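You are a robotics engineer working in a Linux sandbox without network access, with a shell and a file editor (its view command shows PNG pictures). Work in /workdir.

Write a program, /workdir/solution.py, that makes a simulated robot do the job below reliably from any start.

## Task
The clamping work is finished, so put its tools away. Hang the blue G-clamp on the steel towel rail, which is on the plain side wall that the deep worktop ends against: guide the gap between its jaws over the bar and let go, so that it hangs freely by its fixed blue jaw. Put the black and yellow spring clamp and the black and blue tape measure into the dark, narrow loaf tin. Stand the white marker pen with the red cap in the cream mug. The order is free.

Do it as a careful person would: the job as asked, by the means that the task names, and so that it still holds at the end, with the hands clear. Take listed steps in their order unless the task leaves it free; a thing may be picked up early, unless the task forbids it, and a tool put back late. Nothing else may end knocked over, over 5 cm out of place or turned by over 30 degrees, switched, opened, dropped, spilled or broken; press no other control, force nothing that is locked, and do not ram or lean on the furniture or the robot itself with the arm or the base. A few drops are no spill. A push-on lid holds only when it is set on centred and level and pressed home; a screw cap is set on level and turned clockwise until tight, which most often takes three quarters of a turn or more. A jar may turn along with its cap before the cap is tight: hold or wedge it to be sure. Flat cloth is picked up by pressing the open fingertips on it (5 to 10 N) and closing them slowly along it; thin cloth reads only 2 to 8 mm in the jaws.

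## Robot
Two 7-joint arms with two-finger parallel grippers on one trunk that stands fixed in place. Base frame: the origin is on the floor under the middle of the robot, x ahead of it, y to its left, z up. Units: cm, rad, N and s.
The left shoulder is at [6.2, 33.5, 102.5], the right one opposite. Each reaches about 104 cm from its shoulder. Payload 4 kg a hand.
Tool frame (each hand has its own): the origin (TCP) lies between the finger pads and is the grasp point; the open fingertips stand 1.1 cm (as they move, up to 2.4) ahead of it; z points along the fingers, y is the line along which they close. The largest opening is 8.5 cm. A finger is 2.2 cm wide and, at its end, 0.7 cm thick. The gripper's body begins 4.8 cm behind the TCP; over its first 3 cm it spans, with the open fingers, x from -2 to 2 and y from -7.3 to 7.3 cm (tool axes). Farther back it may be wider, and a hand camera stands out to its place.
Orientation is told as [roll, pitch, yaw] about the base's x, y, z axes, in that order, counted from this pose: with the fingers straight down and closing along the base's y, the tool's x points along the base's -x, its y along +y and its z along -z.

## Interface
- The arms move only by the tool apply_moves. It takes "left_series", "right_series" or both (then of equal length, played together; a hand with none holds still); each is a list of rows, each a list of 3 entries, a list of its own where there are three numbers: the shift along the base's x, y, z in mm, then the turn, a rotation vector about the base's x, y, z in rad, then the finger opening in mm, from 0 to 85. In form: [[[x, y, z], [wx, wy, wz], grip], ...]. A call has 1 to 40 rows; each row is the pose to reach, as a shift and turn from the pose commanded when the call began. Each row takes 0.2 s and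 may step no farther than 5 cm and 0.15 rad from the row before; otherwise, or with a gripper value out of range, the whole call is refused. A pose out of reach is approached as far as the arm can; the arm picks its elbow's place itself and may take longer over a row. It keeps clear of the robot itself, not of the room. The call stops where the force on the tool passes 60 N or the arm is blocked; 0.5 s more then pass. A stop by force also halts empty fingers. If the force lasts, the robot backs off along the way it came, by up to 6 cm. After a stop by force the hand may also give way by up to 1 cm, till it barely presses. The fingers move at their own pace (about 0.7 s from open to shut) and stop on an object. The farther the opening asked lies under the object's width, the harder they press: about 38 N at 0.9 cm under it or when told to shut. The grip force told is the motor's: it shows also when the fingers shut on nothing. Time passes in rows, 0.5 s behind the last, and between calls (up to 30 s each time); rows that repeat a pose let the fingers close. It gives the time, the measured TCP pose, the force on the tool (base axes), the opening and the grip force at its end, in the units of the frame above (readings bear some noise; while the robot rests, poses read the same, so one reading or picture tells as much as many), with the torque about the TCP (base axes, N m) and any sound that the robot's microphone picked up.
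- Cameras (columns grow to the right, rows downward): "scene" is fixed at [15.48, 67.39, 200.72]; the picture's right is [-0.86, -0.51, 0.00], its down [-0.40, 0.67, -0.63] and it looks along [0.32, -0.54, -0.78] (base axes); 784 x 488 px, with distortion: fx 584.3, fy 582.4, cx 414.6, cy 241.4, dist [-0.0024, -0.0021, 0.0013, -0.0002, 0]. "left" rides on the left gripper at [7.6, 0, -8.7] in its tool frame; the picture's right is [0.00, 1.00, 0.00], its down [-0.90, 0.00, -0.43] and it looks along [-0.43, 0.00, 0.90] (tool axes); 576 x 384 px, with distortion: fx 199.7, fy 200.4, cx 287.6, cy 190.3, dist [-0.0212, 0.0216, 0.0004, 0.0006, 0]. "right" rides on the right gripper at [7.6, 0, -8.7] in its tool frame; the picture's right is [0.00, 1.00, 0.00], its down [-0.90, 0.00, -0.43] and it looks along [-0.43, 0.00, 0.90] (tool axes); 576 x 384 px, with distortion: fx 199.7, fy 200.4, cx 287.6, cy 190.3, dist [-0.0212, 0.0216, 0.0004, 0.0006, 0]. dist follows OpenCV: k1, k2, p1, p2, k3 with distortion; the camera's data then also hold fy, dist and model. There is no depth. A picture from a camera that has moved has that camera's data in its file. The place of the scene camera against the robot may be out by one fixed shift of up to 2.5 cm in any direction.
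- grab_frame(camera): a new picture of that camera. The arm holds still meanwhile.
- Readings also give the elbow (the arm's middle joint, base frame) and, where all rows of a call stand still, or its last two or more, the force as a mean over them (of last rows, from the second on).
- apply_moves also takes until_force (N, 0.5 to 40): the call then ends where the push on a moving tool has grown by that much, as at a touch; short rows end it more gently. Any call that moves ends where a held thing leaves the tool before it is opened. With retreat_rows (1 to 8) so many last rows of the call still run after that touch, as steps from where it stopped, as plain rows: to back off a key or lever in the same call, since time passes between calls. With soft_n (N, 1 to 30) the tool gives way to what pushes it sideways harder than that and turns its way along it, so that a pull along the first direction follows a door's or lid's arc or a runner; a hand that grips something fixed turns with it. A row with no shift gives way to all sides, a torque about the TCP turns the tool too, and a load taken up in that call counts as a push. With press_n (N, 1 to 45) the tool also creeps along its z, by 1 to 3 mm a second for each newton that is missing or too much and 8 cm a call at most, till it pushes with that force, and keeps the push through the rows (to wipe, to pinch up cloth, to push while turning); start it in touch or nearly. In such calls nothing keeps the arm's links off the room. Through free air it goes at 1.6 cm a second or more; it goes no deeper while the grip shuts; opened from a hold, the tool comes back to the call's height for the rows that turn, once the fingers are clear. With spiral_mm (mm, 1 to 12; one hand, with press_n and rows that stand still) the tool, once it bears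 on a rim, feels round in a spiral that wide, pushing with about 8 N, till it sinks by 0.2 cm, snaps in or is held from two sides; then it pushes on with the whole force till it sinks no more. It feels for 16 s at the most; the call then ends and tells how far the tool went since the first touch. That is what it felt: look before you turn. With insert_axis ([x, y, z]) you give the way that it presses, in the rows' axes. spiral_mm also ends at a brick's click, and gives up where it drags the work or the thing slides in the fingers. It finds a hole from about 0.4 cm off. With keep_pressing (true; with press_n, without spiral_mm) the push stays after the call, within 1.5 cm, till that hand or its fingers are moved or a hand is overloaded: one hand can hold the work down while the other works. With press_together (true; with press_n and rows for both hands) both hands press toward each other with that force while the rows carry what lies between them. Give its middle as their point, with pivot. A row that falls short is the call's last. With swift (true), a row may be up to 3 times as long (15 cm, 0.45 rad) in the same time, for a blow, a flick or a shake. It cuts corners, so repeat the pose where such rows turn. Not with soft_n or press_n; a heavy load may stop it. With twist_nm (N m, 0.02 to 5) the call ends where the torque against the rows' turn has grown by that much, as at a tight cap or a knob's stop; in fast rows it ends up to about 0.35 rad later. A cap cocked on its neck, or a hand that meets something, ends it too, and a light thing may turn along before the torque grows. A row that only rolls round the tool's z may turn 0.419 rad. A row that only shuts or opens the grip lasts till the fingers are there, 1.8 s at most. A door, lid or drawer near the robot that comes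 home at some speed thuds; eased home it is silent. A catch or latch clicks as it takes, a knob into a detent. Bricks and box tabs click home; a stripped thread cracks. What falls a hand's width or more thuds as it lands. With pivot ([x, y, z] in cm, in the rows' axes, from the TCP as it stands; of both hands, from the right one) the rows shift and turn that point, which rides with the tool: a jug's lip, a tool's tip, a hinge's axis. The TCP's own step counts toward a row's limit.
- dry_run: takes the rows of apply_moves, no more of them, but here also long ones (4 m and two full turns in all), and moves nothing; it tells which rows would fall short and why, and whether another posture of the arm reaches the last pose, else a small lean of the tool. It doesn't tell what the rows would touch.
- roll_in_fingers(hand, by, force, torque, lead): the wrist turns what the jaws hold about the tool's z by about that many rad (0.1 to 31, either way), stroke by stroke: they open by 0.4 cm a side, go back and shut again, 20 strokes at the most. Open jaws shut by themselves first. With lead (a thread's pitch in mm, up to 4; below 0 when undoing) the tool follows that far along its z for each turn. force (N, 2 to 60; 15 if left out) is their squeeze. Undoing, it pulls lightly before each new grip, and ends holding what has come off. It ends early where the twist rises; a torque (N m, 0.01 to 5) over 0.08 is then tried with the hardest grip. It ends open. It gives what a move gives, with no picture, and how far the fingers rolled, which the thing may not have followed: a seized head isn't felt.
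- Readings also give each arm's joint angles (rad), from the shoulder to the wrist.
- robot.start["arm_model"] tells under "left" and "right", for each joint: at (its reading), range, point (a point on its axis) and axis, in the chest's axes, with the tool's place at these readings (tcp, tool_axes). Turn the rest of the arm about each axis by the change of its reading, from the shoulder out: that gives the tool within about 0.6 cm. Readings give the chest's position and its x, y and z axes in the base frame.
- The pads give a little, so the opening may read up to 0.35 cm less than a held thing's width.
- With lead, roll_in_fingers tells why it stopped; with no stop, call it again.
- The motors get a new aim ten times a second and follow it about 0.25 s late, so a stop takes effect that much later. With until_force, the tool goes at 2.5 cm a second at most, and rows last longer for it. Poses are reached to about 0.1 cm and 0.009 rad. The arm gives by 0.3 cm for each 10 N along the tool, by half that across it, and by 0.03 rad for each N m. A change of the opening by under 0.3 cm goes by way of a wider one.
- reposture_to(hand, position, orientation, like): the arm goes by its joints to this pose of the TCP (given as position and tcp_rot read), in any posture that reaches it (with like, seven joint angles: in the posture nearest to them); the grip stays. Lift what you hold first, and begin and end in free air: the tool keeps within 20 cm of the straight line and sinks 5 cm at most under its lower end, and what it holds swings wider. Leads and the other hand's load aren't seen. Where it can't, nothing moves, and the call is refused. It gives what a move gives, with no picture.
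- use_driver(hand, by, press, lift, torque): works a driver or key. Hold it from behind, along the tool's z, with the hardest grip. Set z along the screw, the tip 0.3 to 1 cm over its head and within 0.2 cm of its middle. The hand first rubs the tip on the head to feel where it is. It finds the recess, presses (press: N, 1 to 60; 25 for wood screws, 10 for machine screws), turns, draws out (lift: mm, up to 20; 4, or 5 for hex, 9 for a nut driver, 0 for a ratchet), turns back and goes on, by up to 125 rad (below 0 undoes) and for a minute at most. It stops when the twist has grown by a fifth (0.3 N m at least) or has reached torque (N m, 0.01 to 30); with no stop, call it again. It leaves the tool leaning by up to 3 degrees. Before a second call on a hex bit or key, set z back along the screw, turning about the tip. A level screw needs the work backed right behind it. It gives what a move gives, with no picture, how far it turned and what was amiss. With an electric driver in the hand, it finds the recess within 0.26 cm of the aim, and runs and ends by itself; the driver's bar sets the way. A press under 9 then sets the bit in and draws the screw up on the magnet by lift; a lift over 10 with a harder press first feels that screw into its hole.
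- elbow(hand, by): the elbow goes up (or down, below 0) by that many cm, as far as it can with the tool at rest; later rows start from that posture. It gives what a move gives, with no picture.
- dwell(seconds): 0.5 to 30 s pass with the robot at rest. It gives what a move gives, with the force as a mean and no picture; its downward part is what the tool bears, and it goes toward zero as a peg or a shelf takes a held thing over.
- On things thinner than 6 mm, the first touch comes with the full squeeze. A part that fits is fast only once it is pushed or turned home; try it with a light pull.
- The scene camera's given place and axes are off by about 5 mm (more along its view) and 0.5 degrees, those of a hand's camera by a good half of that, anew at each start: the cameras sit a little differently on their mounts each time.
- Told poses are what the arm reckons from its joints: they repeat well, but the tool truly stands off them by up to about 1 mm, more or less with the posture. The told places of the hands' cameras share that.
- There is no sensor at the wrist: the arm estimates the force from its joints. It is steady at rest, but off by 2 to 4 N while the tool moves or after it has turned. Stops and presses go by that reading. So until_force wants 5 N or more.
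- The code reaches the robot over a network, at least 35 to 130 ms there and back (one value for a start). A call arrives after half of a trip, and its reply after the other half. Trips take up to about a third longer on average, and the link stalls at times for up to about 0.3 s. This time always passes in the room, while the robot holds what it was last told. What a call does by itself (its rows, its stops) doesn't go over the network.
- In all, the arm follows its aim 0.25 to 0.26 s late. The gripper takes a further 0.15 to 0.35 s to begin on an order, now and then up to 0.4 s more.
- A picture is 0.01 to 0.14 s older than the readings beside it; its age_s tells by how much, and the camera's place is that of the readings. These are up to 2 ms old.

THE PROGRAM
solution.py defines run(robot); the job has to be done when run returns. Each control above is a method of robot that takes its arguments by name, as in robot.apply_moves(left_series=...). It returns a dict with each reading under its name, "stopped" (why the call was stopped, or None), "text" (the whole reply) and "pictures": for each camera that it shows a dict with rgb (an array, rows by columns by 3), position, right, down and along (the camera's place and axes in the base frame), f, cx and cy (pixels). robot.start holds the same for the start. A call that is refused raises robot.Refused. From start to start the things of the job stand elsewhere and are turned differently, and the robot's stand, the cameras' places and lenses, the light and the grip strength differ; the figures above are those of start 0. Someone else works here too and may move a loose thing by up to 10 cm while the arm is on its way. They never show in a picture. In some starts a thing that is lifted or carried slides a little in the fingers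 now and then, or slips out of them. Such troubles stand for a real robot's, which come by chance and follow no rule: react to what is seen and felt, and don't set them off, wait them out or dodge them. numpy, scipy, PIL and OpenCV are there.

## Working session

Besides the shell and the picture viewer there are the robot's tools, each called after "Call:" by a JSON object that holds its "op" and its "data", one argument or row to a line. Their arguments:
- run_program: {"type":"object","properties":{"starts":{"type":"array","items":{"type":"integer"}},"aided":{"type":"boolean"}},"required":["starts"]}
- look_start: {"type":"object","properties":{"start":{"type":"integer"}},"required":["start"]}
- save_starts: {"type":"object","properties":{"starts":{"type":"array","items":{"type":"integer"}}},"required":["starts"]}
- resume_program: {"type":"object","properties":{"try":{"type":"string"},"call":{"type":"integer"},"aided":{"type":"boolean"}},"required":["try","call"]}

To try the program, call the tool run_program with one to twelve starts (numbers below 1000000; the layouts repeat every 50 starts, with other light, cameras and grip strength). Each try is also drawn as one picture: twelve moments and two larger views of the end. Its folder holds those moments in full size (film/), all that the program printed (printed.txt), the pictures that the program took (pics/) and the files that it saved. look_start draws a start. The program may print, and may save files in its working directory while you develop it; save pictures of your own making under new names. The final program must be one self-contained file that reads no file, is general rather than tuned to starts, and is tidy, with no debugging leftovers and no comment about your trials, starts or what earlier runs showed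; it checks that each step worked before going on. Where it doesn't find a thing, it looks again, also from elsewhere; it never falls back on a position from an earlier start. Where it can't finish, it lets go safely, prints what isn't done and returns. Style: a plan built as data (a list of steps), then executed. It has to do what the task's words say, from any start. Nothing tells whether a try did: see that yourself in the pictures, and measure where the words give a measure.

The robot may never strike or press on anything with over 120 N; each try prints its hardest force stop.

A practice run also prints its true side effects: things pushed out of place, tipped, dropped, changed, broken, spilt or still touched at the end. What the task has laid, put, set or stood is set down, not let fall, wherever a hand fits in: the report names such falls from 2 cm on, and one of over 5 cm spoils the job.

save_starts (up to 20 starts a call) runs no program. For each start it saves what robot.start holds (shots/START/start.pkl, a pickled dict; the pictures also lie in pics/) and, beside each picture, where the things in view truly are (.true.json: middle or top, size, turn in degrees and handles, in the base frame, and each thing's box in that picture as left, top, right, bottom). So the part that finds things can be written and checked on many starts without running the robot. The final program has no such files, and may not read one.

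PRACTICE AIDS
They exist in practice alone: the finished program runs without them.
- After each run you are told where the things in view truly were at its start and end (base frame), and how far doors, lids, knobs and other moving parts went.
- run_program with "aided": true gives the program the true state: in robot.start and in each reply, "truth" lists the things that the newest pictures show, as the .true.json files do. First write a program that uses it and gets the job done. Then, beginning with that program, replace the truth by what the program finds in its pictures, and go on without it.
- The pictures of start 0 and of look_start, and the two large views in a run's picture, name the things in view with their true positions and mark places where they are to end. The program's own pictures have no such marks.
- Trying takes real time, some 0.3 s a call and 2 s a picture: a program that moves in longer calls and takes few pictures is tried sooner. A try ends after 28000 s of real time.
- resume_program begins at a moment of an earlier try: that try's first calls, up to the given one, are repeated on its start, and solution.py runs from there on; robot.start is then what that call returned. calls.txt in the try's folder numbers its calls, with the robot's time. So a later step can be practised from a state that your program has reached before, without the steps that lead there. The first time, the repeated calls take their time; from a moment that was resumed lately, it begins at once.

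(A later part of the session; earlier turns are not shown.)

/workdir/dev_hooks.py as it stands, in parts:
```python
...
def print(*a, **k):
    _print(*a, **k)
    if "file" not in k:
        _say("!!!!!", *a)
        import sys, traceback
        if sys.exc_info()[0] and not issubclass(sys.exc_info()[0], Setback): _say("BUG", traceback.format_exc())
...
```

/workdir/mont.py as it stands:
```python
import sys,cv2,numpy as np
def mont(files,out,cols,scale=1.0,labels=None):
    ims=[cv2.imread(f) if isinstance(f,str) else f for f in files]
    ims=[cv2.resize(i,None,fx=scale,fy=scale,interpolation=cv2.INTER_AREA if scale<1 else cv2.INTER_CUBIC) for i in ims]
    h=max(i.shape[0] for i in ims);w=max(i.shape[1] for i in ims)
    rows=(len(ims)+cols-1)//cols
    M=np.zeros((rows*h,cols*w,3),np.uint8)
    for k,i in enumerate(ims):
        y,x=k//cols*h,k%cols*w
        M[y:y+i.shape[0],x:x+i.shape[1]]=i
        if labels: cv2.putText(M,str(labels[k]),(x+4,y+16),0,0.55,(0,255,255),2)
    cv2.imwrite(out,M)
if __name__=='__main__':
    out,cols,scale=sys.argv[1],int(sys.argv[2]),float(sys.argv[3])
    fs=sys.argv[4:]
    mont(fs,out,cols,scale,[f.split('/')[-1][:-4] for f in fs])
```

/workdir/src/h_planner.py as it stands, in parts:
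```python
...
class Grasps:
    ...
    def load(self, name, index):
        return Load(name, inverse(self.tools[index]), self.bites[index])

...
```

```bash
cd /workdir && cat tr.sh && grep -n "hang the G" runs/028_start37/trace.txt | head -3 && awk '/===== hang the G/{f=1} f' runs/028_start37/trace.txt | head -70 | cut -c1-210
```

```text
#!/bin/bash
# tr.sh run [from] [to]
grep -v "viewpoint\|  spot\| look #\|scan #" $( [ -d runs/$1 ] && echo runs/$1 || echo runs/$1*)/trace.txt | awk -v a=${2:-0} -v b=${3:-9999} '$1>=a && $1<=b' | cut -c1-200 | awk '/repost/{n++; last=$0; next} {if(n){print last, "x" n; n=0} print}' | sed 's/  */ /g; s/apply_/mv/'
78:  61.9  27 ===== hang the G-clamp on the towel rail
102: 110.0  40 !!!!! hang the G-clamp on the towel rail: the right hand ended 3.1 cm and 0.03 rad off its aim
108: 125.2  47 !!!!! hang the G-clamp on the towel rail: the right arm was stopped on its way and went back
  61.9  27 ===== hang the G-clamp on the towel rail
  61.9  35 PICK G-clamp right c7.9 lean45 w2.3 at[-3.6  0.4  0.4] z[ 0.   -0.59 -0.81] y[-1. -0.  0.] bite0.76
  74.8  35    repost l (40.9 31.2 122.9 y-61) w8.50/0 F [-4.  2. -2.]  
  77.0  35    repost l (30.9 32.9 130.6 y-91) w8.50/0 F [-4.  2. -1.]  
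  79.3  35    repost r (79.5 -42.3 119.7 y24) w8.50/0 F [ 2. -3. -1.]  
  80.8  35    repost r (84.4 -20.2 112.2 y25) w8.50/0 F [ 2. -4. -1.]  
  83.0  35    repost r (82.3 1.5 104.5 y21) w8.50/0 F [ 4. -4. -2.]  
  83.0  35 look #9r [ 82.   2. 116.]
  83.0  36    spot #9r G-clamp (81.9 5.4 91.0 y112) m0.93 v0.85 o0.49 d0.41
  83.0  36    spot #9r G-clamp (81.9 5.4 91.0 y112) m0.93 v0.85 o0.49 d0.41
  86.3  36    apply_ r (82.2 1.7 104.5 y21) w4.29/0 F [ 3. -4. -2.]  
  90.6  36    apply_ r (78.9 0.3 96.2 y22) w4.29/0 F [-0.  1. -1.]  
  90.6  36 look #10r [ 79.   0. 108.]
  90.6  37    spot #10r G-clamp (81.9 5.4 91.0 y110) m0.92 v0.93 o0.54 d0.42
  90.6  37    confirm #10r G-clamp True
  94.3  37    apply_ r (82.0 1.6 92.4 y22) w4.29/0 F [ 1. -2.  2.]  
  95.9  37    apply_ r (82.0 1.5 92.5 y22) w2.33/39 F [ 0. -2.  1.]  
 100.3  37    apply_ r (82.5 3.0 106.4 y60) w2.33/39 F [-2. -0. -2.]  
 102.1  37    apply_ r (82.5 3.0 115.0 y61) w2.33/40 F [-2. -2. -2.]  
 102.1  37 look #11r [ 78.  12. 120.]
 102.1  38    fit_load #11r d1.91 at[-3.6  0.2  0.5] z[-0.09 -0.51 -0.85] y[-0.99  0.13  0.03]
 102.1  39 PLACE towel rail right c3.9 lean82 w2.3 (79.6 -58.5 102.9 y-45)
 107.0  40    repost r (89.3 -5.4 127.2 y67) w2.33/39 F [-2. -2. -3.]  
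 110.0  40    repost r (98.0 3.4 114.9 y85) w2.33/39 F [-0. -3. -2.]  
 110.0  40 !!!!! hang the G-clamp on the towel rail: the right hand ended 3.1 cm and 0.03 rad off its aim
 110.0  40 look #12r [ 90.   4. 122.]
 110.0  42    fit_load #12r d0.89 at[-3.7 -0.3  0.9] z[-0.09 -0.54 -0.83] y[-0.99  0.12  0.03]
 110.0  43 PLACE towel rail right c3.6 lean82 w2.3 (79.6 -58.5 102.9 y-45)
 121.9  47    repost r (97.1 2.3 93.9 y-41) w2.26/40 F [ 0. -1. -4.]  
 125.2  47    repost r (98.0 3.9 94.1 y53) w2.15/40 F [-1. -2. -1.]  
 125.2  47 !!!!! hang the G-clamp on the towel rail: the right arm was stopped on its way and went back
 125.2  48 look #13r [ 92.   4. 104.]
 125.2  49    fit_load #13r d5.20 at[-3.8 -0.1  0.5] z[-0.33 -0.52 -0.79] y[-0.93  0.04  0.36]
 125.2  50 PLACE towel rail right c4.5 lean75 w2.1 (84.5 -53.5 103.0 y-113)
 125.2  50 HANDOVER None
 133.9  53    repost r (96.5 9.2 95.1 y-53) w2.15/40 F [ 1. -2. -3.]  
 136.5  53    repost r (98.0 3.9 93.9 y52) w2.15/40 F [-2. -3. -4.]  
 136.5  53 !!!!! hang the G-clamp on the towel rail: the right arm was stopped on its way and went back
 136.5  53 look #14r [ 92.   4. 103.]
 136.5  55    fit_load #14r d0.59 at[-3.7 -0.1  0.6] z[-0.34 -0.45 -0.83] y[-0.93  0.04  0.36]
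 136.5  55 PLACE towel rail right c4.7 lean75 w2.1 (80.2 -57.7 103.0 y-113)
 136.5  55 HANDOVER None
 145.4  58    repost r (96.3 9.8 95.2 y-50) w2.15/39 F [ 0. -2. -1.]  
 147.3  58    repost r (97.9 4.0 94.0 y51) w2.15/39 F [-1.  1.  0.]  
 147.3  58 !!!!! hang the G-clamp on the towel rail: the right arm was stopped on its way and went back
 147.3  58 look #15r [ 92.   4. 104.]
 147.3  60    fit_load #15r d0.39 at[-3.8 -0.1  0.5] z[-0.31 -0.46 -0.83] y[-0.94  0.03  0.33]
 147.3  61 PLACE towel rail right c4.5 lean77 w2.1 (80.2 -57.7 103.0 y-113)
 147.3  61 HANDOVER None
 156.5  64    repost r (94.8 9.9 95.1 y-45) w2.15/40 F [ 0. -3. -5.]  
 159.4  64    repost r (97.9 4.0 94.1 y50) w2.15/39 F [-0. -2. -5.]  
 159.4  64 !!!!! hang the G-clamp on the towel rail: the right arm was stopped on its way and went back
 159.4  64 ===== False
 159.4  64 ===== set down what is held
 159.4  64 look #16r [ 92.   4. 104.]
 159.4  65    fit_load #16r d0.65 at[-3.8 -0.1  0.4] z[-0.29 -0.39 -0.88] y[-0.95  0.02  0.31]
 159.4  67 PLACE worktop right c7.1 lean52 w2.1 (81.9 5.4 92.9 y89)
 159.4  87 HANDOVER at[1.2 1.  1.7] z[0.41 0.   0.91] y[-0.  1.  0.]
 190.0  91    repost r (95.3 10.9 95.1 y-47) w2.15/39 F [-1. -2. -3.]  
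 191.7  91    repost r (97.8 4.0 94.3 y49) w2.15/39 F [-1. -0. -2.]  
 191.7  91 !!!!! set down what is held: the right arm was stopped on its way and went back
 191.7  91 look #17r [ 92.   4. 104.]
 191.7  92    fit_load #17r d0.47 at[-3.8 -0.1  0.5] z[-0.27 -0.35 -0.9 ] y[-0.96  0.01  0.28]
 191.7  93 PLACE worktop right c7.1 lean50 w2.1 (81.9 5.4 92.9 y89)
 191.7 101 HANDOVER at[1.2 1.  1.7] z[0.41 0.   0.91] y[-0.  1.  0.]
 209.2 104    repost r (95.7 5.6 94.1 y-36) w2.15/39 F [ 1. -2. -5.]  
 211.6 104    repost r (97.8 4.1 94.3 y48) w2.15/39 F [-1. -1. -2.]  
 211.6 104 !!!!! set down what is held: the right arm was stopped on its way and went back
 211.6 105 look #18r [ 92.   4. 104.]
 211.6 106    fit_load #18r d0.00 at[-3.8 -0.1  0.5] z[-0.27 -0.35 -0.9 ] y[-0.96  0.01  0.28]
```

View /workdir/runs/028_start37/film.png

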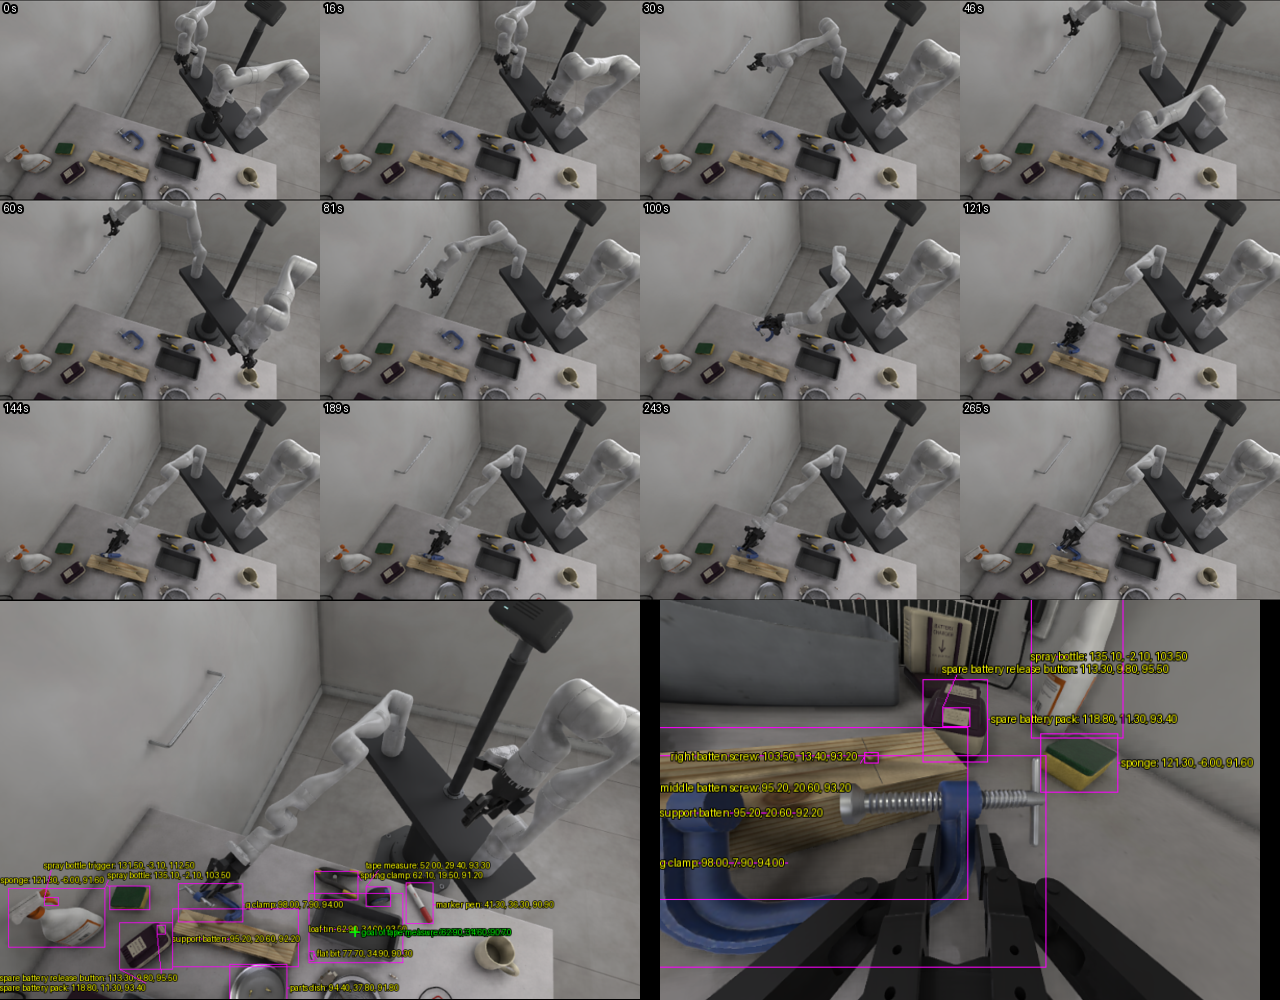

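```bash
cd /workdir && grep -n "" runs/028_start37/calls.txt | sed -n 40,56p | cut -c1-420; python - <<'E'
import pickle,numpy as np
R=pickle.load(open('runs/028_start37/recs.pkl','rb'))
for i in (11,12,13,14):
    r=R[i]['before']['readings']; print(i,r['right_joint angles'],r['right_position'],r['right_elbow'],r.get('stopped'))
S=pickle.load(open('runs/028_start37/start.pkl','rb')); print(S['arm_model']['right']['range'])
E
```

```text
40:40 102.2 s grab_frame
41:41 107.0 s reposture_to
42:42 110.0 s reposture_to
43:43 110.1 s grab_frame
44:44 120.5 s reposture_to
45:45 121.9 s dwell
46:46 123.8 s reposture_to
47:47 125.2 s dwell
48:48 125.4 s grab_frame
49:49 132.6 s reposture_to
50:50 133.9 s dwell
51:51 136.5 s reposture_to
52:52 136.7 s grab_frame
53:53 144.0 s reposture_to
54:54 145.4 s dwell
55:55 147.3 s reposture_to
56:56 147.4 s grab_frame
11 [0.965, 1.093, 0.763, 0.613, 0.66, 0.963, -0.314] [82.49, 2.95, 115.04] [28.0, -2.5, 121.4] None
12 [0.588, 1.117, 0.565, 0.606, 0.618, 0.061, -0.82] [97.97, 3.43, 114.88] [37.91, -12.49, 120.61] None
13 [0.583, 1.316, 0.576, 0.67, 0.426, -0.054, -0.782] [98.02, 3.88, 94.08] [40.39, -11.01, 112.79] None
14 [0.581, 1.316, 0.564, 0.672, 0.414, -0.052, -0.763] [97.97, 3.87, 93.86] [40.49, -11.08, 112.8] None
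[[-3.05433, 3.05433], [-2.19911, 2.19911], [-3.05433, 3.05433], [0.03491, 2.53073], [-3.05433, 3.05433], [-2.04204, 2.04204], [-3.05433, 3.05433]]
```

```bash
cd /workdir && tail -45 runs/028_start7/trace.txt | cut -c1-200; python - <<'E'
import pickle,numpy as np
R=pickle.load(open('runs/028_start7/recs.pkl','rb'))
r=R[-1]['after']['readings']
for h in ('left','right'): print(h,r[h+'_joint angles'],r[h+'_position'],r[h+'_elbow'])
E
```

```text
 567.5 340    confirm #47l #48r mug True
 569.9 340    apply_ l (8.5 79.5 102.5 y164) w3.96/0 F [-1. -2.  1.]  
 573.1 340    apply_ l (13.0 78.3 116.5 y165) w3.96/0 F [-0. -2. -1.]  
 574.9 340    apply_ l (13.0 78.3 116.5 y165) w8.50/0 F [ 0. -1. -0.]  
 574.9 341    viewpoint left left c2.3 lean41 w8.5
 574.9 341    viewpoint right None
 577.2 341    repost l (19.1 72.5 111.6 y160) w8.50/0 F [-1. -1.  2.]  
 577.2 341 look #49l [ 19.  72. 123.]
 577.2 341    spot #49l mug (8.2 80.0 90.0 y-40) m0.84 v1.00 o0.41 d0.51
 577.2 342    spot #49l loaf tin (34.6 59.3 90.0 y71) m0.41 v0.00 o0.00 d22.47
 577.2 342    at_home #49l marker pen True (6.2 81.2 97.3 y162) (6.2 81.2 97.3 y162) m0.49 v0.94 o0.57
 577.2 342 ===== True
 577.2 342 ===== take the hands clear
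 582.5 343    repost l (29.6 64.8 112.4 y95) w8.50/0 F [ 2. -0. -0.]  
 585.7 343    repost l (37.1 53.8 115.3 y38) w8.50/0 F [ 2.  1. -1.]  
 588.9 343    repost l (40.0 40.8 119.7 y-23) w8.50/0 F [2. 1. 0.]  
 592.0 343    repost l (37.4 27.5 124.8 y-87) w8.50/0 F [ 1.  0. -1.]  
 593.4 343    repost l (30.9 32.9 130.6 y-91) w8.50/0 F [ 1.  1. -2.]  
 593.4 359 !!!!! take the hands clear: no free way was found for the right arm
 593.4 375 !!!!! take the hands clear: no free way was found for the right arm
 593.4 390 !!!!! take the hands clear: no free way was found for the right arm
 593.4 405 !!!!! take the hands clear: no free way was found for the right arm
 593.4 418 !!!!! take the hands clear: no free way was found for the right arm
 593.4 418 ===== False
 593.4 418 ===== set down what is held
 593.4 418 ===== True
 593.4 418 ===== take the hands clear
 593.4 430 !!!!! take the hands clear: no free way was found for the right arm
 593.4 438 !!!!! take the hands clear: no free way was found for the right arm
 593.4 451 !!!!! take the hands clear: no free way was found for the right arm
 593.4 465 !!!!! take the hands clear: no free way was found for the right arm
 593.4 481 !!!!! take the hands clear: no free way was found for the right arm
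 593.4 481 ===== False
 593.4 481 ===== set down what is held
 593.4 481 ===== True
 593.4 481 ===== take the hands clear
 593.4 501 !!!!! take the hands clear: no free way was found for the right arm
 593.4 516 !!!!! take the hands clear: no free way was found for the right arm
 593.4 532 !!!!! take the hands clear: no free way was found for the right arm
 593.4 548 !!!!! take the hands clear: no free way was found for the right arm
 593.4 563 !!!!! take the hands clear: no free way was found for the right arm
 593.4 563 ===== False
 593.4 563 ===== set down what is held
 593.4 563 ===== True
 593.4 563 !!!!! Not done: take the hands clear
left [0.03, -0.251, 0.019, 1.25, 0.005, 1.85, 1.592] [30.93, 32.94, 130.63] [-4.41, 33.8, 143.19]
right [1.501, 1.14, -1.096, 0.923, -1.018, -0.881, 1.676] [-7.44, 56.93, 108.03] [9.5, 4.8, 120.61]
```

```bash
cd /workdir && awk '/===== stand the marker/{f=1} f' runs/028_start2/trace.txt | grep -v "viewpoint\|repost\|apply_" | head -75 | cut -c1-170; python - <<'E'
import pickle,numpy as np
R=pickle.load(open('runs/028_start2/recs.pkl','rb'))
for i,r in enumerate(R):
    if i>44 and r['truth']:
        t=[x for x in r['truth'] if 'marker' in x.get('name','')]
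        print(i,r['camera'],[(x.get('middle'),x.get('turn_deg',x.get('turn'))) for x in t])
E
```

```text
 523.0 171 ===== stand the marker pen in the mug
 523.0 171 PICK marker pen left c1.2 lean36 w1.8 at[4.9 0.  0.5] z[-0.59 -0.   -0.81] y[ 0. -1. -0.] bite0.66
 536.9 172 look #51l [ 68.  32. 107.]
 536.9 172    spot #51l mug (87.2 50.2 90.0 y-6) m0.89 v0.85 o0.47 d0.34
 536.9 173    spot #51l loaf tin (104.0 19.8 90.0 y111) m0.47 v0.01 o0.01 d22.62
 536.9 173    spot #51l marker pen (76.5 46.4 90.9 y-119) m0.62 v0.96 o0.58 d0.47
 536.9 173    spot #51l marker pen (76.5 46.4 90.9 y-119) m0.62 v0.96 o0.58 d0.47
 544.0 173 look #52l [66. 29. 99.]
 544.0 174    spot #52l marker pen (73.9 47.4 90.9 y84) m0.87 v0.80 o0.46 d13.79
 544.0 174    confirm #52l marker pen False
 544.0 174 !!!!! stand the marker pen in the mug: the marker pen is no longer where it was
 553.9 175 look #53l [ 77.  45. 122.]
 553.9 176    spot #53l marker pen (76.8 46.6 90.9 y-120) m0.84 v0.98 o0.68 d0.40
 553.9 176    scan #53l mu(87.2 50.5 90.0 y-7) lo(89.8 9.8 90.0 y89) ma(76.5 46.4 90.9 y-119) G-(19.0 -68.2 103.3 y-108) sp(92.6 11.9 91.7 y87) ta(90.4 2.1 93.7 y-3)
 553.9 176    spot #53l mug (87.4 50.4 90.0 y-6) m0.91 v1.00 o0.48 d0.24
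 553.9 176    spot #53l loaf tin (89.6 24.1 90.0 y43) m0.52 v0.00 o0.01 d23.46
 553.9 176    spot #53l marker pen (76.8 46.6 90.9 y-120) m0.84 v0.98 o0.68 d0.40
 553.9 177 PICK marker pen left c1.1 lean36 w1.8 at[4.9 0.  0.5] z[-0.59 -0.   -0.81] y[ 0. -1. -0.] bite0.66
 560.7 177 look #54l [ 68.  32. 107.]
 560.7 178    spot #54l mug (87.2 50.2 90.0 y-5) m0.87 v0.87 o0.47 d0.33
 560.7 178    spot #54l loaf tin (97.5 23.0 90.0 y21) m0.45 v0.01 o0.01 d26.30
 560.7 178    spot #54l marker pen (76.4 46.3 90.9 y-120) m0.66 v0.95 o0.58 d0.48
 560.7 179    spot #54l marker pen (76.4 46.3 90.9 y-120) m0.66 v0.95 o0.58 d0.48
 568.0 179 look #55l [66. 29. 99.]
 568.0 179    spot #55l marker pen (74.0 47.5 90.9 y84) m0.87 v0.80 o0.46 d14.01
 568.0 179    confirm #55l marker pen False
 568.0 179 !!!!! stand the marker pen in the mug: the marker pen is no longer where it was
 577.2 181 look #56l [ 76.  47. 122.]
 577.2 181    spot #56l marker pen (76.7 46.5 90.9 y-120) m0.84 v0.98 o0.67 d0.44
 577.2 181    scan #56l mu(87.4 50.4 90.0 y-6) lo(89.8 9.8 90.0 y89) ma(76.4 46.3 90.9 y-120) G-(19.0 -68.2 103.3 y-108) sp(92.6 11.9 91.7 y87) ta(90.4 2.1 93.7 y-3)
 577.2 181    spot #56l mug (87.4 50.3 90.0 y-6) m0.90 v1.00 o0.47 d0.12
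 577.2 182    spot #56l loaf tin (82.1 21.3 90.0 y25) m0.84 v0.00 o0.01 d28.12
 577.2 182    spot #56l marker pen (76.7 46.5 90.9 y-120) m0.84 v0.98 o0.67 d0.44
 577.2 182 PICK marker pen left c1.0 lean36 w1.8 at[4.9 0.  0.5] z[-0.59 -0.   -0.81] y[ 0. -1. -0.] bite0.66
 584.0 183 look #57l [ 68.  32. 107.]
 584.0 183    spot #57l mug (87.3 50.2 90.0 y-5) m0.88 v0.87 o0.47 d0.21
 584.0 183    spot #57l loaf tin (102.1 19.5 90.0 y103) m0.34 v0.01 o0.01 d19.04
 584.0 184    spot #57l marker pen (76.4 46.2 90.9 y-120) m0.69 v0.95 o0.61 d0.46
 584.0 184    spot #57l marker pen (76.4 46.2 90.9 y-120) m0.69 v0.95 o0.61 d0.46
 591.2 184 look #58l [66. 29. 99.]
 591.2 185    spot #58l marker pen (74.1 47.4 90.9 y83) m0.87 v0.79 o0.46 d13.96
 591.2 185    confirm #58l marker pen False
 591.2 185 !!!!! stand the marker pen in the mug: the marker pen is no longer where it was
 602.4 186 look #59l [ 73.  48. 120.]
 602.4 186    spot #59l marker pen (76.8 46.7 90.9 y-120) m0.87 v0.98 o0.68 d0.57
 602.4 186    scan #59l mu(87.4 50.3 90.0 y-6) lo(89.8 9.8 90.0 y89) ma(76.4 46.2 90.9 y-120) G-(19.0 -68.2 103.3 y-108) sp(92.6 11.9 91.7 y87) ta(90.4 2.1 93.7 y-3)
 602.4 187    spot #59l mug (87.4 50.4 90.0 y-8) m0.89 v1.00 o0.48 d0.26
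 602.4 187    spot #59l loaf tin (89.0 10.3 90.0 y81) m0.83 v0.09 o0.07 d2.68
 602.4 187    spot #59l marker pen (76.8 46.7 90.9 y-120) m0.87 v0.98 o0.68 d0.57
 602.4 188 PICK marker pen left c1.1 lean36 w1.8 at[4.9 0.  0.5] z[-0.59 -0.   -0.81] y[ 0. -1. -0.] bite0.66
 609.2 188 look #60l [ 68.  32. 107.]
 609.2 189    spot #60l mug (87.3 50.3 90.0 y-5) m0.89 v0.86 o0.48 d0.33
 609.2 189    spot #60l loaf tin (98.2 22.7 90.0 y25) m0.49 v0.01 o0.01 d25.25
 609.2 189    spot #60l marker pen (76.4 46.3 90.9 y-120) m0.69 v0.94 o0.60 d0.47
 609.2 190    spot #60l marker pen (76.4 46.3 90.9 y-120) m0.69 v0.94 o0.60 d0.47
 616.7 190 look #61l [66. 29. 99.]
 616.7 190    spot #61l marker pen (74.0 47.6 90.9 y84) m0.89 v0.80 o0.47 d14.00
 616.7 190    confirm #61l marker pen False
 616.7 190 !!!!! stand the marker pen in the mug: the marker pen is no longer where it was
 627.4 192 look #62l [ 75.  48. 122.]
 627.4 192    spot #62l marker pen (76.7 46.7 90.9 y-120) m0.88 v0.98 o0.68 d0.43
 627.4 192    scan #62l mu(87.4 50.4 90.0 y-8) lo(89.8 9.8 90.0 y89) ma(76.4 46.3 90.9 y-120) G-(19.0 -68.2 103.3 y-108) sp(92.6 11.9 91.7 y87) ta(90.4 2.1 93.7 y-3)
 627.4 192    spot #62l mug (87.4 50.4 90.0 y-5) m0.91 v0.87 o0.41 d0.37
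 627.4 192    spot #62l loaf tin (83.1 17.7 90.0 y117) m0.21 v0.00 o0.01 d16.07
 627.4 193    spot #62l marker pen (76.7 46.7 90.9 y-120) m0.88 v0.98 o0.68 d0.43
 627.4 193 PICK marker pen left c1.2 lean36 w1.8 at[4.9 0.  0.5] z[-0.59 -0.   -0.81] y[ 0. -1. -0.] bite0.66
 635.3 194 look #63l [ 68.  32. 107.]
 635.3 194    spot #63l mug (87.1 50.2 90.0 y-5) m0.88 v0.86 o0.47 d0.40
 635.3 194    spot #63l loaf tin (103.4 19.7 90.0 y108) m0.41 v0.01 o0.01 d21.22
 635.3 195    spot #63l marker pen (76.4 46.4 90.9 y-119) m0.64 v0.95 o0.60 d0.49
 635.3 195    spot #63l marker pen (76.4 46.4 90.9 y-119) m0.64 v0.95 o0.60 d0.49
 642.6 195 look #64l [66. 29. 99.]
 642.6 195    spot #64l marker pen (74.1 47.9 90.9 y86) m0.88 v0.78 o0.42 d14.34
 642.6 195    confirm #64l marker pen False
 642.6 195 !!!!! stand the marker pen in the mug: the marker pen is no longer where it was
45 left [(None, None)]
46 right [(None, None)]
47 left [(None, None)]
48 right [(None, None)]
49 scene [(None, None)]
50 left [(None, None)]
51 left [(None, None)]
52 left [(None, None)]
53 left [(None, None)]
54 left [(None, None)]
55 left [(None, None)]
56 left [(None, None)]
57 left [(None, None)]
58 left [(None, None)]
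59 left [(None, None)]
60 left [(None, None)]
61 left [(None, None)]
62 left [(None, None)]
63 left [(None, None)]
64 left [(None, None)]
65 left [(None, None)]
66 left [(None, None)]
67 left [(None, None)]
68 left [(None, None)]
69 left [(None, None)]
70 left [(None, None)]
71 left [(None, None)]
72 left [(None, None)]
73 right [(None, None)]
74 left [(None, None)]
75 right [(None, None)]
76 left [(None, None)]
```

```bash
cd /workdir && cat ov.py && python ov.py 028_start2 51 52 && cat src/c_shapes.py
```

```text
from lib import *
import os
class Run:
    def __init__(s,r):
        s.dir=sorted(glob.glob(f'/workdir/runs/{r}') or glob.glob(f'/workdir/runs/{r}*'))[-1]; s.recs=pickle.load(open(s.dir+'/recs.pkl','rb')); s.start=pickle.load(open(s.dir+'/start.pkl','rb'))
        fs=sorted(f for f in os.listdir(s.dir+'/pics') if f.endswith('png') and not f.startswith('000'))
        fs.sort(key=lambda f:int(f.split('_')[0]))
        calls=[l.split() for l in open(s.dir+'/calls.txt')]
        by={}
        for f in fs: by.setdefault(int(f.split('_')[0]),[]).append(f)
        s.files=[]; k=0; keys=sorted(by)
        for rec in s.recs:
            while not (len(by[keys[k]])==1 and rec['camera'] in by[keys[k]][0] and s._near(by[keys[k]][0],rec)): k+=1
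            s.files.append(s.dir+'/pics/'+by[keys[k]][0]); k+=1
    def _near(s,f,rec):
        if rec['camera']=='scene': return True
        c=json.load(open(s.dir+'/pics/'+f[:-4]+'.json')); return np.linalg.norm((toolpose(rec['before']['readings'],rec['camera'])@CAMERA_IN_TOOL)[:3,3]-c['position'])<1.5
    def data(s,i):
        c=pic(s.files[i])
        return c
    def job(s,i,when='before'):
        st=s.recs[i][when]; me=s
        class R:
            Refused=RuntimeError; start=s.start; idx=i
            def grab_frame(r,camera): return {'pictures':{camera:me.data(r.idx)}}
        j=Job(R()); j.rig.readings.update(st['readings']); j.scene.poses=dict(st['poses']); j.scene.last_seen=dict(st['poses']); j.scene.spare_places=dict(st['poses']); j.scene.homes=dict(st['homes']); j.rig.scene_shift=st['shift']
        if st['rail'] is not None: j.scene.set_rail(st['rail'])
        j.rig.loads={h:Load(n,P.copy(),st.get('bites',{}).get(h,0.8)) for h,(n,P) in st['loads'].items()}
        for h,l in j.rig.loads.items(): j.scene.spare_places.setdefault(l.name,None)
        return j
    def picture(s,j,i):
        j.rig.robot.idx=i; p=j.rig.look(s.recs[i]['camera'],**s.recs[i]['options']); p.tag=str(i); return p
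    def draw(s,i,extra=(),k=1,plain=False):
        rec=s.recs[i]; c=s.data(i); items=[]
        if rec['camera']=='scene': c['position']=c['position']+rec['before']['shift']
        nxt=i
        while nxt+1<len(s.recs) and s.recs[nxt+1]['before']['readings']['time_s']==rec['before']['readings']['time_s'] and s.recs[nxt+1]['camera']!=rec['camera'] and nxt==i: nxt+=1
        for st,col in ((rec['before'],(0,0,255)),(s.recs[nxt].get('after',rec['before']),(0,255,0))):
            if plain: break
            items+=[(n,P,col) for n,P in st['poses'].items()]
            items+=[(n,toolpose(rec['before']['readings'],h)@P,col) for h,(n,P) in st['loads'].items() if h in rec['before']['loads']]
        im=overlay(c,items+list(extra),k)
        R=rec.get('after',rec['before'])['rail']
        if R is not None and not plain:
            W=carry(R,RAIL_LINE); W=W[(W-c['position'])@c['along']>2]
            for u,v in np.clip(proj(c,W),-999,2999): cv2.circle(im,(int(u*k),int(v*k)),2,(0,255,255),-1)
        cv2.putText(im,'%d%s'%(i,rec['camera'][0]),(4,18),0,.6,(255,255,255),2); return cv2.resize(im,(576*k,384*k))
def sheet(ims,cols=3,out='view/o.png'):
    ims=list(ims); ims+=[0*ims[0]]*(-len(ims)%cols); cv2.imwrite(out,np.vstack([np.hstack(ims[i:i+cols]) for i in range(0,len(ims),cols)]))
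if __name__=='__main__':
    r=Run(sys.argv[1]); ids=list(map(int,sys.argv[2:])); sheet([r.draw(i) for i in ids],3 if len(ids)>4 else 2)


# ------------------------------------------------------ the things' shapes

@dataclass
class Part:
    """A convex piece of a thing, with the names of the telling colours that it shows."""
    colour: str
    corners: np.ndarray
    box: Box


def rod(colour, start, end, width, height=None):
    """A straight piece: round if no height is given, else a bar with blunt edges."""
    start, end = np.array(start, float), np.array(end, float)
    along = unit(end - start)
    across = unit(np.cross(Z, along)) if abs(along[2]) < 0.99 else Y
    pose = shift((start + end) / 2)
    pose[:3, :3] = np.stack([along, across, np.cross(along, across)], axis=1)
    half = np.array([np.linalg.norm(end - start), width, height or width]) / 2
    angles = np.linspace(0, 2 * np.pi, 16 if width > 4 else 8, endpoint=False) + np.pi / 8
    ring = np.stack([np.cos(angles), np.sin(angles)], axis=1)
    ring = ring / np.abs(ring).max(axis=1, keepdims=True) if height or width <= 4 else ring
    corners = np.vstack([np.c_[np.full(len(ring), side), ring] for side in (-1, 1)]) * half
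    return Part(colour, carry(pose, corners), Box(pose, half, round=height is None))


def rods(colour, line, width, height):
    """Bars along a polyline in the plane z = 0, lapping a little so that bends stay closed."""
    line = np.c_[line, np.zeros(len(line))]
    return [rod(colour, a - 0.2 * unit(b - a), b + 0.2 * unit(b - a), width, height) for a, b in zip(line, line[1:])]


def block(colour, corners):
    corners = np.array(corners, float)
    low, high = corners.min(axis=0), corners.max(axis=0)
    return Part(colour, corners, Box(shift((low + high) / 2), (high - low) / 2))


@dataclass
class Site:
    """Where a thing can be pinched; bite is how far the fingertips should reach past the point."""
    point: tuple
    closing: tuple
    width: float
    bite: float
    cost: float = 0.0


@dataclass
class Shape:
    """A thing's parts, the colour to seek it by, the attitudes it can rest in and its pinch sites."""
    parts: list
    key: str
    rests: list
    sites: list = field(default_factory=list)
    walls: list = field(default_factory=list)
    weight: float = 1.0
    balance: tuple = (0, 0, 0)
    symmetric: bool = False

    def __post_init__(self):
        self.corners = np.vstack([part.corners for part in self.parts])
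        self.spans = np.cumsum([0] + [len(part.corners) for part in self.parts])
        self.middles = np.array([part.box.pose[:3, 3] for part in self.parts])
        self.colours = sorted({colour for part in self.parts for colour in part.colour.split()})
        self.paints = [[float(colour in part.colour.split()) for colour in self.colours] for part in self.parts]
        self.centre = (self.corners.min(axis=0) + self.corners.max(axis=0)) / 2
        self.radius = np.linalg.norm(self.corners - self.centre, axis=1).max()
        points = np.vstack([self.corners, self.middles] + [(part.corners + middle) / 2 for part, middle in zip(self.parts, self.middles)])
        spread = np.unique(np.round(points / 2.2), axis=0, return_index=True)[1]
        self.balls = np.c_[points[spread], np.full(len(spread), 0.8)]

    def solids(self, pose):
        return [box.at(pose) for box in self.walls or [part.box for part in self.parts]]


def displacement(shape, start, end):
    """How far the farthest-moved corner of a thing goes between two poses."""
    ends = [end, end @ turn(Z, np.pi)] if shape.symmetric else [end]
    return min(np.linalg.norm(carry(each, shape.corners) - carry(start, shape.corners), axis=1).max() for each in ends)


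def g_clamp_shape():
    """x runs from the screw's handle to the fixed jaw, y from the jaws to the spine."""
    line = [(-3.6, -1.2), (-3.6, 1.1), (-2.85, 3.0), (-0.95, 3.75), (6.2, 3.75), (8.1, 3.0), (8.85, 1.1), (8.85, -2.0)]
    parts = rods("blue", line, 2.2, 1.5) + [
        rod("blue", (7.6, -2.3, 0), (8.7, -2.3, 0), 2.2), rod("blue", (-4.8, -2.3, 0), (-2.5, -2.3, 0), 2.4),
        rod("steel", (-9.7, -2.3, 0), (-4.8, -2.3, 0), 1.2), rod("steel", (-2.5, -2.3, 0), (1.9, -2.3, 0), 1.2),
        rod("steel", (1.9, -2.3, 0), (2.8, -2.3, 0), 2.2), rod("steel", (-9.1, -5.0, 0), (-9.1, 1.0, 0), 0.6)]
    across_all = [Site((x, 0.98, 0), Y, 7.7, 1.8) for x in (-0.7, -0.2, 0.4)]
    on_spine = [Site((x, 3.75, 0), Y, 2.2, 1.5, 1.5) for x in (1.1, 2.4, 3.6, 4.6)]
    sites = across_all + on_spine + [Site((-3.6, 0.1, 0), X, 2.3, 1.5, 1.5)]
    return Shape(parts, "blue", [shift(0, 0, 1.05) @ turn(X, roll) for roll in (-0.1, np.pi + 0.1)], sites, weight=7.0, balance=(1.0, 0.5, 0))


def spring_clamp_shape():
    """x runs from the handles to the jaws."""
    parts = [rod("yellow", (5.5, 0, 0), (7.55, 0, 0), 1.45, 2.0), rod("", (0.6, 0, -1.1), (0.6, 0, 1.1), 1.4)]
    for side in (-1, 1):
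        parts += rods("dark", np.array([(-3.4, 3.0), (0, 2.2), (4.2, 2.0), (6.0, 1.2)]) * [1, side], 1.45, 1.9)
        parts += [rod("yellow", (-7.7, 3.9 * side, 0), (-3.1, 3.6 * side, 0), 1.15, 2.1),
                  rod("dark", (-6.3, 3.35 * side, 0), (-3.4, 2.7 * side, 0), 0.7, 1.7)]
    sites = [Site((x, side * y, 0), unit((0.23 * side, 1, 0)), 1.5, 1.1, cost)
             for side in (-1, 1) for x, y, cost in ((-2.1, 2.7, 0.0), (-5.2, 3.5, 3.5))]
    return Shape(parts, "yellow", [shift(0, 0, 1.25)], sites + [Site((1, 0, 0), Y, 5.95, 1.1, 0.3)])


def tape_shape():
    """It stands on its flat side; y is the axis of its spool."""
    arc = np.linspace(0, np.pi, 9)
    outline = list(zip(3.3 * np.cos(arc) - 0.1, 3.2 * np.sin(arc) + 0.1)) + [(-3.4, -3.2), (3.3, -3.2)]
    parts = [block("dark", [(x, y, z) for x, z in outline for y in (-1.5, 1.5)]),
             rod("blue", (-0.2, -1.7, 0.1), (-0.2, -1.5, 0.1), 5.2), rod("blue", (-0.2, 1.5, 0.1), (-0.2, 1.7, 0.1), 5.2),
             rod("blue", (1.3, 0, 3.2), (2.6, 0, 2.4), 1.5, 0.6),
             rod("", (-2.1, -1.8, 0.1), (1.7, -1.8, 0.1), 0.1, 2.3), rod("", (-1.2, 1.9, 0.4), (0.8, 1.9, 0.4), 0.1, 4.4)]
    lying = [shift(0, 0, 1.7) @ turn(X, side * np.pi / 2) for side in (-1, 1)]
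    sites = [Site((0, 0, 0.8), Y, 3.5, 1.7), Site((0, 0, -0.8), X, 7.1, 1.2, 1.8), Site((0, 0, 0), Z, 6.7, 1.2, 1.2)]
    return Shape(parts, "blue", [shift(0, 0, 3.3)] + lying, sites, weight=2.0)


def marker_shape():
    """x runs from the foot to the cap."""
    parts = [rod("red", (1.9, 0, 0), (6.6, 0, 0), 1.7), rod("red red-dot", (-6.75, 0, 0), (-6.1, 0, 0), 1.4)]
    parts += [rod("white", (x, 0, 0), (x + 2.6, 0, 0), 1.6) for x in (-6.1, -3.5, -0.9)]
    sites = [Site((x, 0, 0), Y, 1.8, 1.0, cost) for x, cost in ((4.6, 0.0), (3.6, 0.1), (-4.6, 0.2))]
    return Shape(parts, "red", [shift(0, 0, 0.9)], sites, weight=0.3)


def tin_shape():
    """x runs along the tin; the origin is on the worktop."""
    def outline(x, y, z):
        return [(sx * (x - a), sy * (y - b), z) for sx in (-1, 1) for sy in (-1, 1) for a, b in ((0, 1), (0.3, 0.3), (1, 0))]

    parts = [block("dark", outline(10.7, 4.8, 0) + outline(12.35, 6.4, 6.9)), block("dark hollow", outline(11.6, 5.65, 7))]
    walls = [Box(shift(0, 0, -0.8), (11, 5, 0.2))]
    for yaw, out, half in ((0, 11.6, 6.4), (1, 5.65, 12.35), (2, 11.6, 6.4), (3, 5.65, 12.35)):
        side = turn(Z, yaw * np.pi / 2)
        walls += [Box(side @ shift(out - 0.4, 0, 3.5) @ turn(Y, 0.16), (0.15, half, 3.5)),
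                  Box(side @ shift(out + 0.38, 0, 6.7), (0.38, half, 0.3))]
    return Shape(parts, "dark", [np.eye(4)], walls=walls, symmetric=True)


def mug_shape():
    """x points to the handle; the origin is on the worktop."""
    handle = [(3.8, 0, 8.0), (6.3, 0, 7.9), (7.2, 0, 6.2), (6.3, 0, 3.6), (3.8, 0, 2.4)]
    parts = [rod("cream", (0, 0, 0.2), (0, 0, 9.5), 7.8), rod("cream shaded", (0, 0, 9.4), (0, 0, 9.5), 6.8)]
    return Shape(parts + [rod("cream", a, b, 1.4, 0.9) for a, b in zip(handle, handle[1:])], "cream", [np.eye(4)])


G_CLAMP, SPRING_CLAMP, TAPE, MARKER, TIN, MUG = (
    "G-clamp", "spring clamp", "tape measure", "marker pen", "loaf tin", "mug")
SHAPES = {G_CLAMP: g_clamp_shape(), SPRING_CLAMP: spring_clamp_shape(), TAPE: tape_shape(),
          MARKER: marker_shape(), TIN: tin_shape(), MUG: mug_shape()}
```

View /workdir/view/o.png

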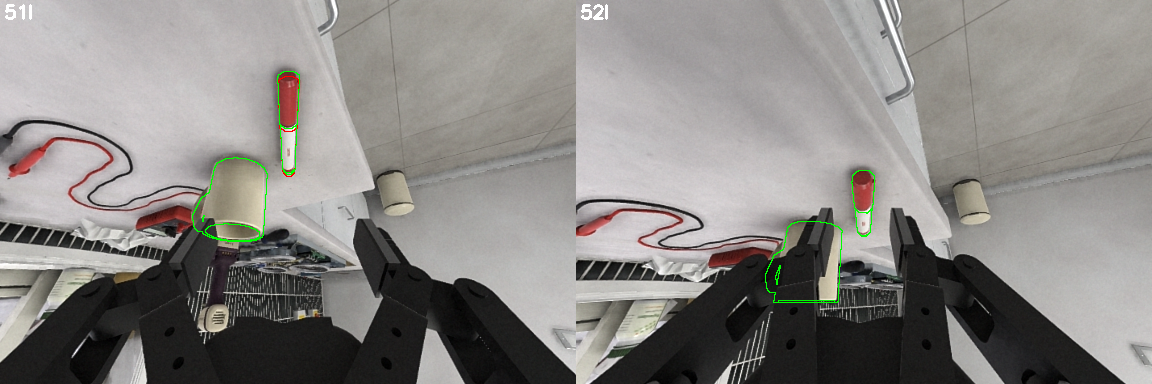

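```bash
cd /workdir && cat lib.py | head -60; python - <<'E'
import pickle
R=pickle.load(open('runs/028_start2/recs.pkl','rb'))
print(R[52]['truth'])
E
grep -c "confirm" runs/02[238]*/trace.txt | awk -F: '{s+=$2} END{print s}'; grep "confirm.*False" runs/02[238]*/trace.txt | cut -c6-100
```

```text
import glob,time,sys
for f in sorted(glob.glob('/workdir/src/*.py')): exec(compile(open(f).read(),f,'exec'))
from dev import *
from mont import mont
np.set_printoptions(precision=2,suppress=True,linewidth=200)
def toolpose(d,h):
    P=shift(d[h+'_position']); P[:3,:3]=Rotation.from_euler('xyz',d[h+'_tcp_rot']).as_matrix(); return P@FINGERS_DOWN
def arms_of(d): return {h:Arm(d['arm_model'][h],np.array(d['chest position'])) for h in HANDS}
def balls_of(d,arms): return np.vstack([np.vstack([arms[h].balls(np.array(d[h+'_joint angles'])),carry_balls(toolpose(d,h),hand_outline(d[h+'_gripper_width']))]) for h in HANDS])
def overlay(c,items,k=2,cover=None):
    c=dict(c); c.update(f=c['f']*k,fy=c['fy']*k,cx=c['cx']*k+(k-1)/2,cy=c['cy']*k+(k-1)/2); im=cv2.resize(c['rgb'][...,::-1],None,fx=k,fy=k,interpolation=cv2.INTER_CUBIC)
    for n,P,col in items:
        S=SHAPES[n]; L=np.zeros(im.shape[:2],np.uint8); W=carry(P,S.corners)
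        if ((W-c['position'])@c['along']).min()<1: continue
        uv=np.clip(proj(c,W),-5000,5000); dep=np.linalg.norm(carry(P,S.middles)-c['position'],axis=1)
        for i in np.argsort(-dep):
            cl=S.parts[i].colour
            cv2.fillConvexPoly(L,cv2.convexHull((uv[S.spans[i]:S.spans[i+1]]*16).astype(np.int32)),1+S.colours.index(cl.split()[-1]) if cl else 9,shift=4)
        im[cv2.morphologyEx(L,cv2.MORPH_GRADIENT,np.ones((2,2)))>0]=col
    if cover is not None:
        L=cv2.resize((cover<900).astype(np.uint8),im.shape[1::-1],interpolation=0); im[cv2.morphologyEx(L,cv2.MORPH_GRADIENT,np.ones((2,2)))>0]=(255,0,255)
    return im
def perr(n,P,Q):
    a=np.degrees(apart(P,Q)[1])
    if SHAPES[n].symmetric: a=min(a,180-a)
    return P[:2,3]-Q[:2,3],a
[{'name': 'spring clamp', 'centre': [90.4, 11.8, 91.7], 'size': [15.2, 4.3, 2.3], 'yaw': 85.0, 'tilt': 48, 'foot_top_z': [88.4, 94.9], 'handles': [[91.5, 8.3, 93.7]]}, {'name': 'loaf tin', 'centre': [89.4, 10.0, 93.5], 'size': [25.0, 13.0, 7.0], 'yaw': -91.0, 'tilt': 0, 'foot_top_z': [90.0, 97.0]}, {'name': 'tape measure', 'centre': [89.6, 2.3, 93.7], 'size': [7.2, 3.2, 6.7], 'yaw': -4.0, 'tilt': 1, 'foot_top_z': [90.4, 97.1]}, {'name': 'marker pen', 'centre': [76.3, 46.8, 90.9], 'size': [13.5, 2.0, 1.8], 'yaw': -120.0, 'tilt': 0, 'foot_top_z': [90.0, 91.8]}, {'name': 'mug', 'top': [87.0, 50.4, 90.7], 'size': [5.1, 5.1], 'yaw': -7.0}, {'name': 'g clamp', 'centre': [19.2, -68.0, 103.2], 'size': [19.4, 9.9, 2.7], 'yaw': -104.0, 'tilt': 91, 'foot_top_z': [93.2, 113.1], 'handles': [[19.4, -64.3, 105.8]]}, {'name': 'towel rail', 'top': [35.0, -67.5, 110.7], 'size': [1.6, 34.0], 'yaw': -90.0}, {'name': 'mug', 'centre': [88.8, 50.2, 94.7], 'size': [11.6, 7.8, 9.5], 'yaw': -7.0, 'tilt': 0, 'foot_top_z': [90.0, 99.5], 'handles':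 [[94.1, 49.5, 95.5]]}, {'name': 'top tool drawer', 'centre': [92.9, 35.9, 75.6], 'handles': [[68.5, 35.9, 78.0]], 'moves': 'slides', 'axis': [-1.0, 0.0, 0.0], 'now': 0.0, 'shut_open': [0.0, 42.0]}, {'name': '13 amp fuse', 'centre': [97.7, 23.8, 90.3], 'size': [0.6, 0.6, 2.5], 'yaw': -10.0, 'tilt': 90, 'foot_top_z': [89.9, 90.7]}, {'name': 'black test lead', 'centre': [105.7, 45.2, 90.5], 'corners': [[121.1, 44.9, 90.2], [106.0, 58.2, 94.4], [96.4, 53.8, 90.2], [101.5, 31.6, 90.2]], 'top_z': 94.4}, {'name': 'red test lead', 'centre': [109.2, 45.2, 90.5], 'corners': [[122.5, 42.4, 90.2], [122.6, 47.3, 90.2], [99.2, 54.1, 90.3], [99.5, 35.5, 90.2]], 'top_z': 94.4}, {'name': 'red test probe', 'centre': [111.7, 34.0, 90.7], 'size': [1.6, 1.4, 13.0], 'yaw': -90.0, 'tilt': 88, 'foot_top_z': [89.8, 91.6]}, {'name': 'red lead plug', 'centre': [107.3, 55.8, 94.3], 'size': [1.0, 1.8, 1.8], 'yaw': -90.0, 'tilt': 0, 'foot_top_z': [93.4, 95.2]}, {'name': 'black test probe', 'centre': [111.7, 31.6, 90.7], 'size': [1.6, 1.4, 13.0], 'yaw': -90.0, 'tilt': 88, 'foot_top_z': [89.8, 91.6]}, {'name': 'black lead plug', 'centre': [107.3, 58.2, 94.3], 'size': [1.0, 1.8, 1.8], 'yaw': -90.0, 'tilt': 0, 'foot_top_z': [93.4, 95.2]}]
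427
022_start22/trace.txt: 302.0  81    confirm #29l #30r loaf tin False
022_start24/trace.txt: 104.6  45    confirm #9l G-clamp False
022_start24/trace.txt: 499.7 158    confirm #51l #52r mug False
022_start26/trace.txt: 279.3  72    confirm #27l #28r loaf tin False
022_start30/trace.txt:  75.7  26    confirm #9r G-clamp False
022_start32/trace.txt:  91.2  31    confirm #10r G-clamp False
023_start35/trace.txt:  93.7  29    confirm #9l G-clamp False
023_start36/trace.txt: 341.6 111    confirm #40l marker pen False
023_start36/trace.txt: 361.2 116    confirm #43l marker pen False
023_start53/trace.txt: 118.4 104    confirm #10l G-clamp False
023_start57/trace.txt: 131.2 113    confirm #12l G-clamp False
023_start74/trace.txt:  87.2  27    confirm #9l G-clamp False
028_start10/trace.txt:  86.5  38    confirm #10l G-clamp False
028_start10/trace.txt: 271.4  96    confirm #24l #25r loaf tin False
028_start17/trace.txt: 380.1 158    confirm #33l marker pen False
028_start2/trace.txt: 383.7 138    confirm #31l #32r loaf tin False
028_start2/trace.txt: 544.0 174    confirm #52l marker pen False
028_start2/trace.txt: 568.0 179    confirm #55l marker pen False
028_start2/trace.txt: 591.2 185    confirm #58l marker pen False
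028_start2/trace.txt: 616.7 190    confirm #61l marker pen False
028_start2/trace.txt: 642.6 195    confirm #64l marker pen False
028_start2/trace.txt: 669.8 200    confirm #67l marker pen False
028_start24/trace.txt: 122.4  72    confirm #9l G-clamp False
028_start30/trace.txt:  93.9  39    confirm #9r G-clamp False
028_start35/trace.txt: 229.9  75    confirm #17l #18r loaf tin False
028_start36/trace.txt: 370.6 158    confirm #32l marker pen False
028_start36/trace.txt: 391.5 163    confirm #35l marker pen False
028_start7/trace.txt: 144.9 179    confirm #11l G-clamp False
```

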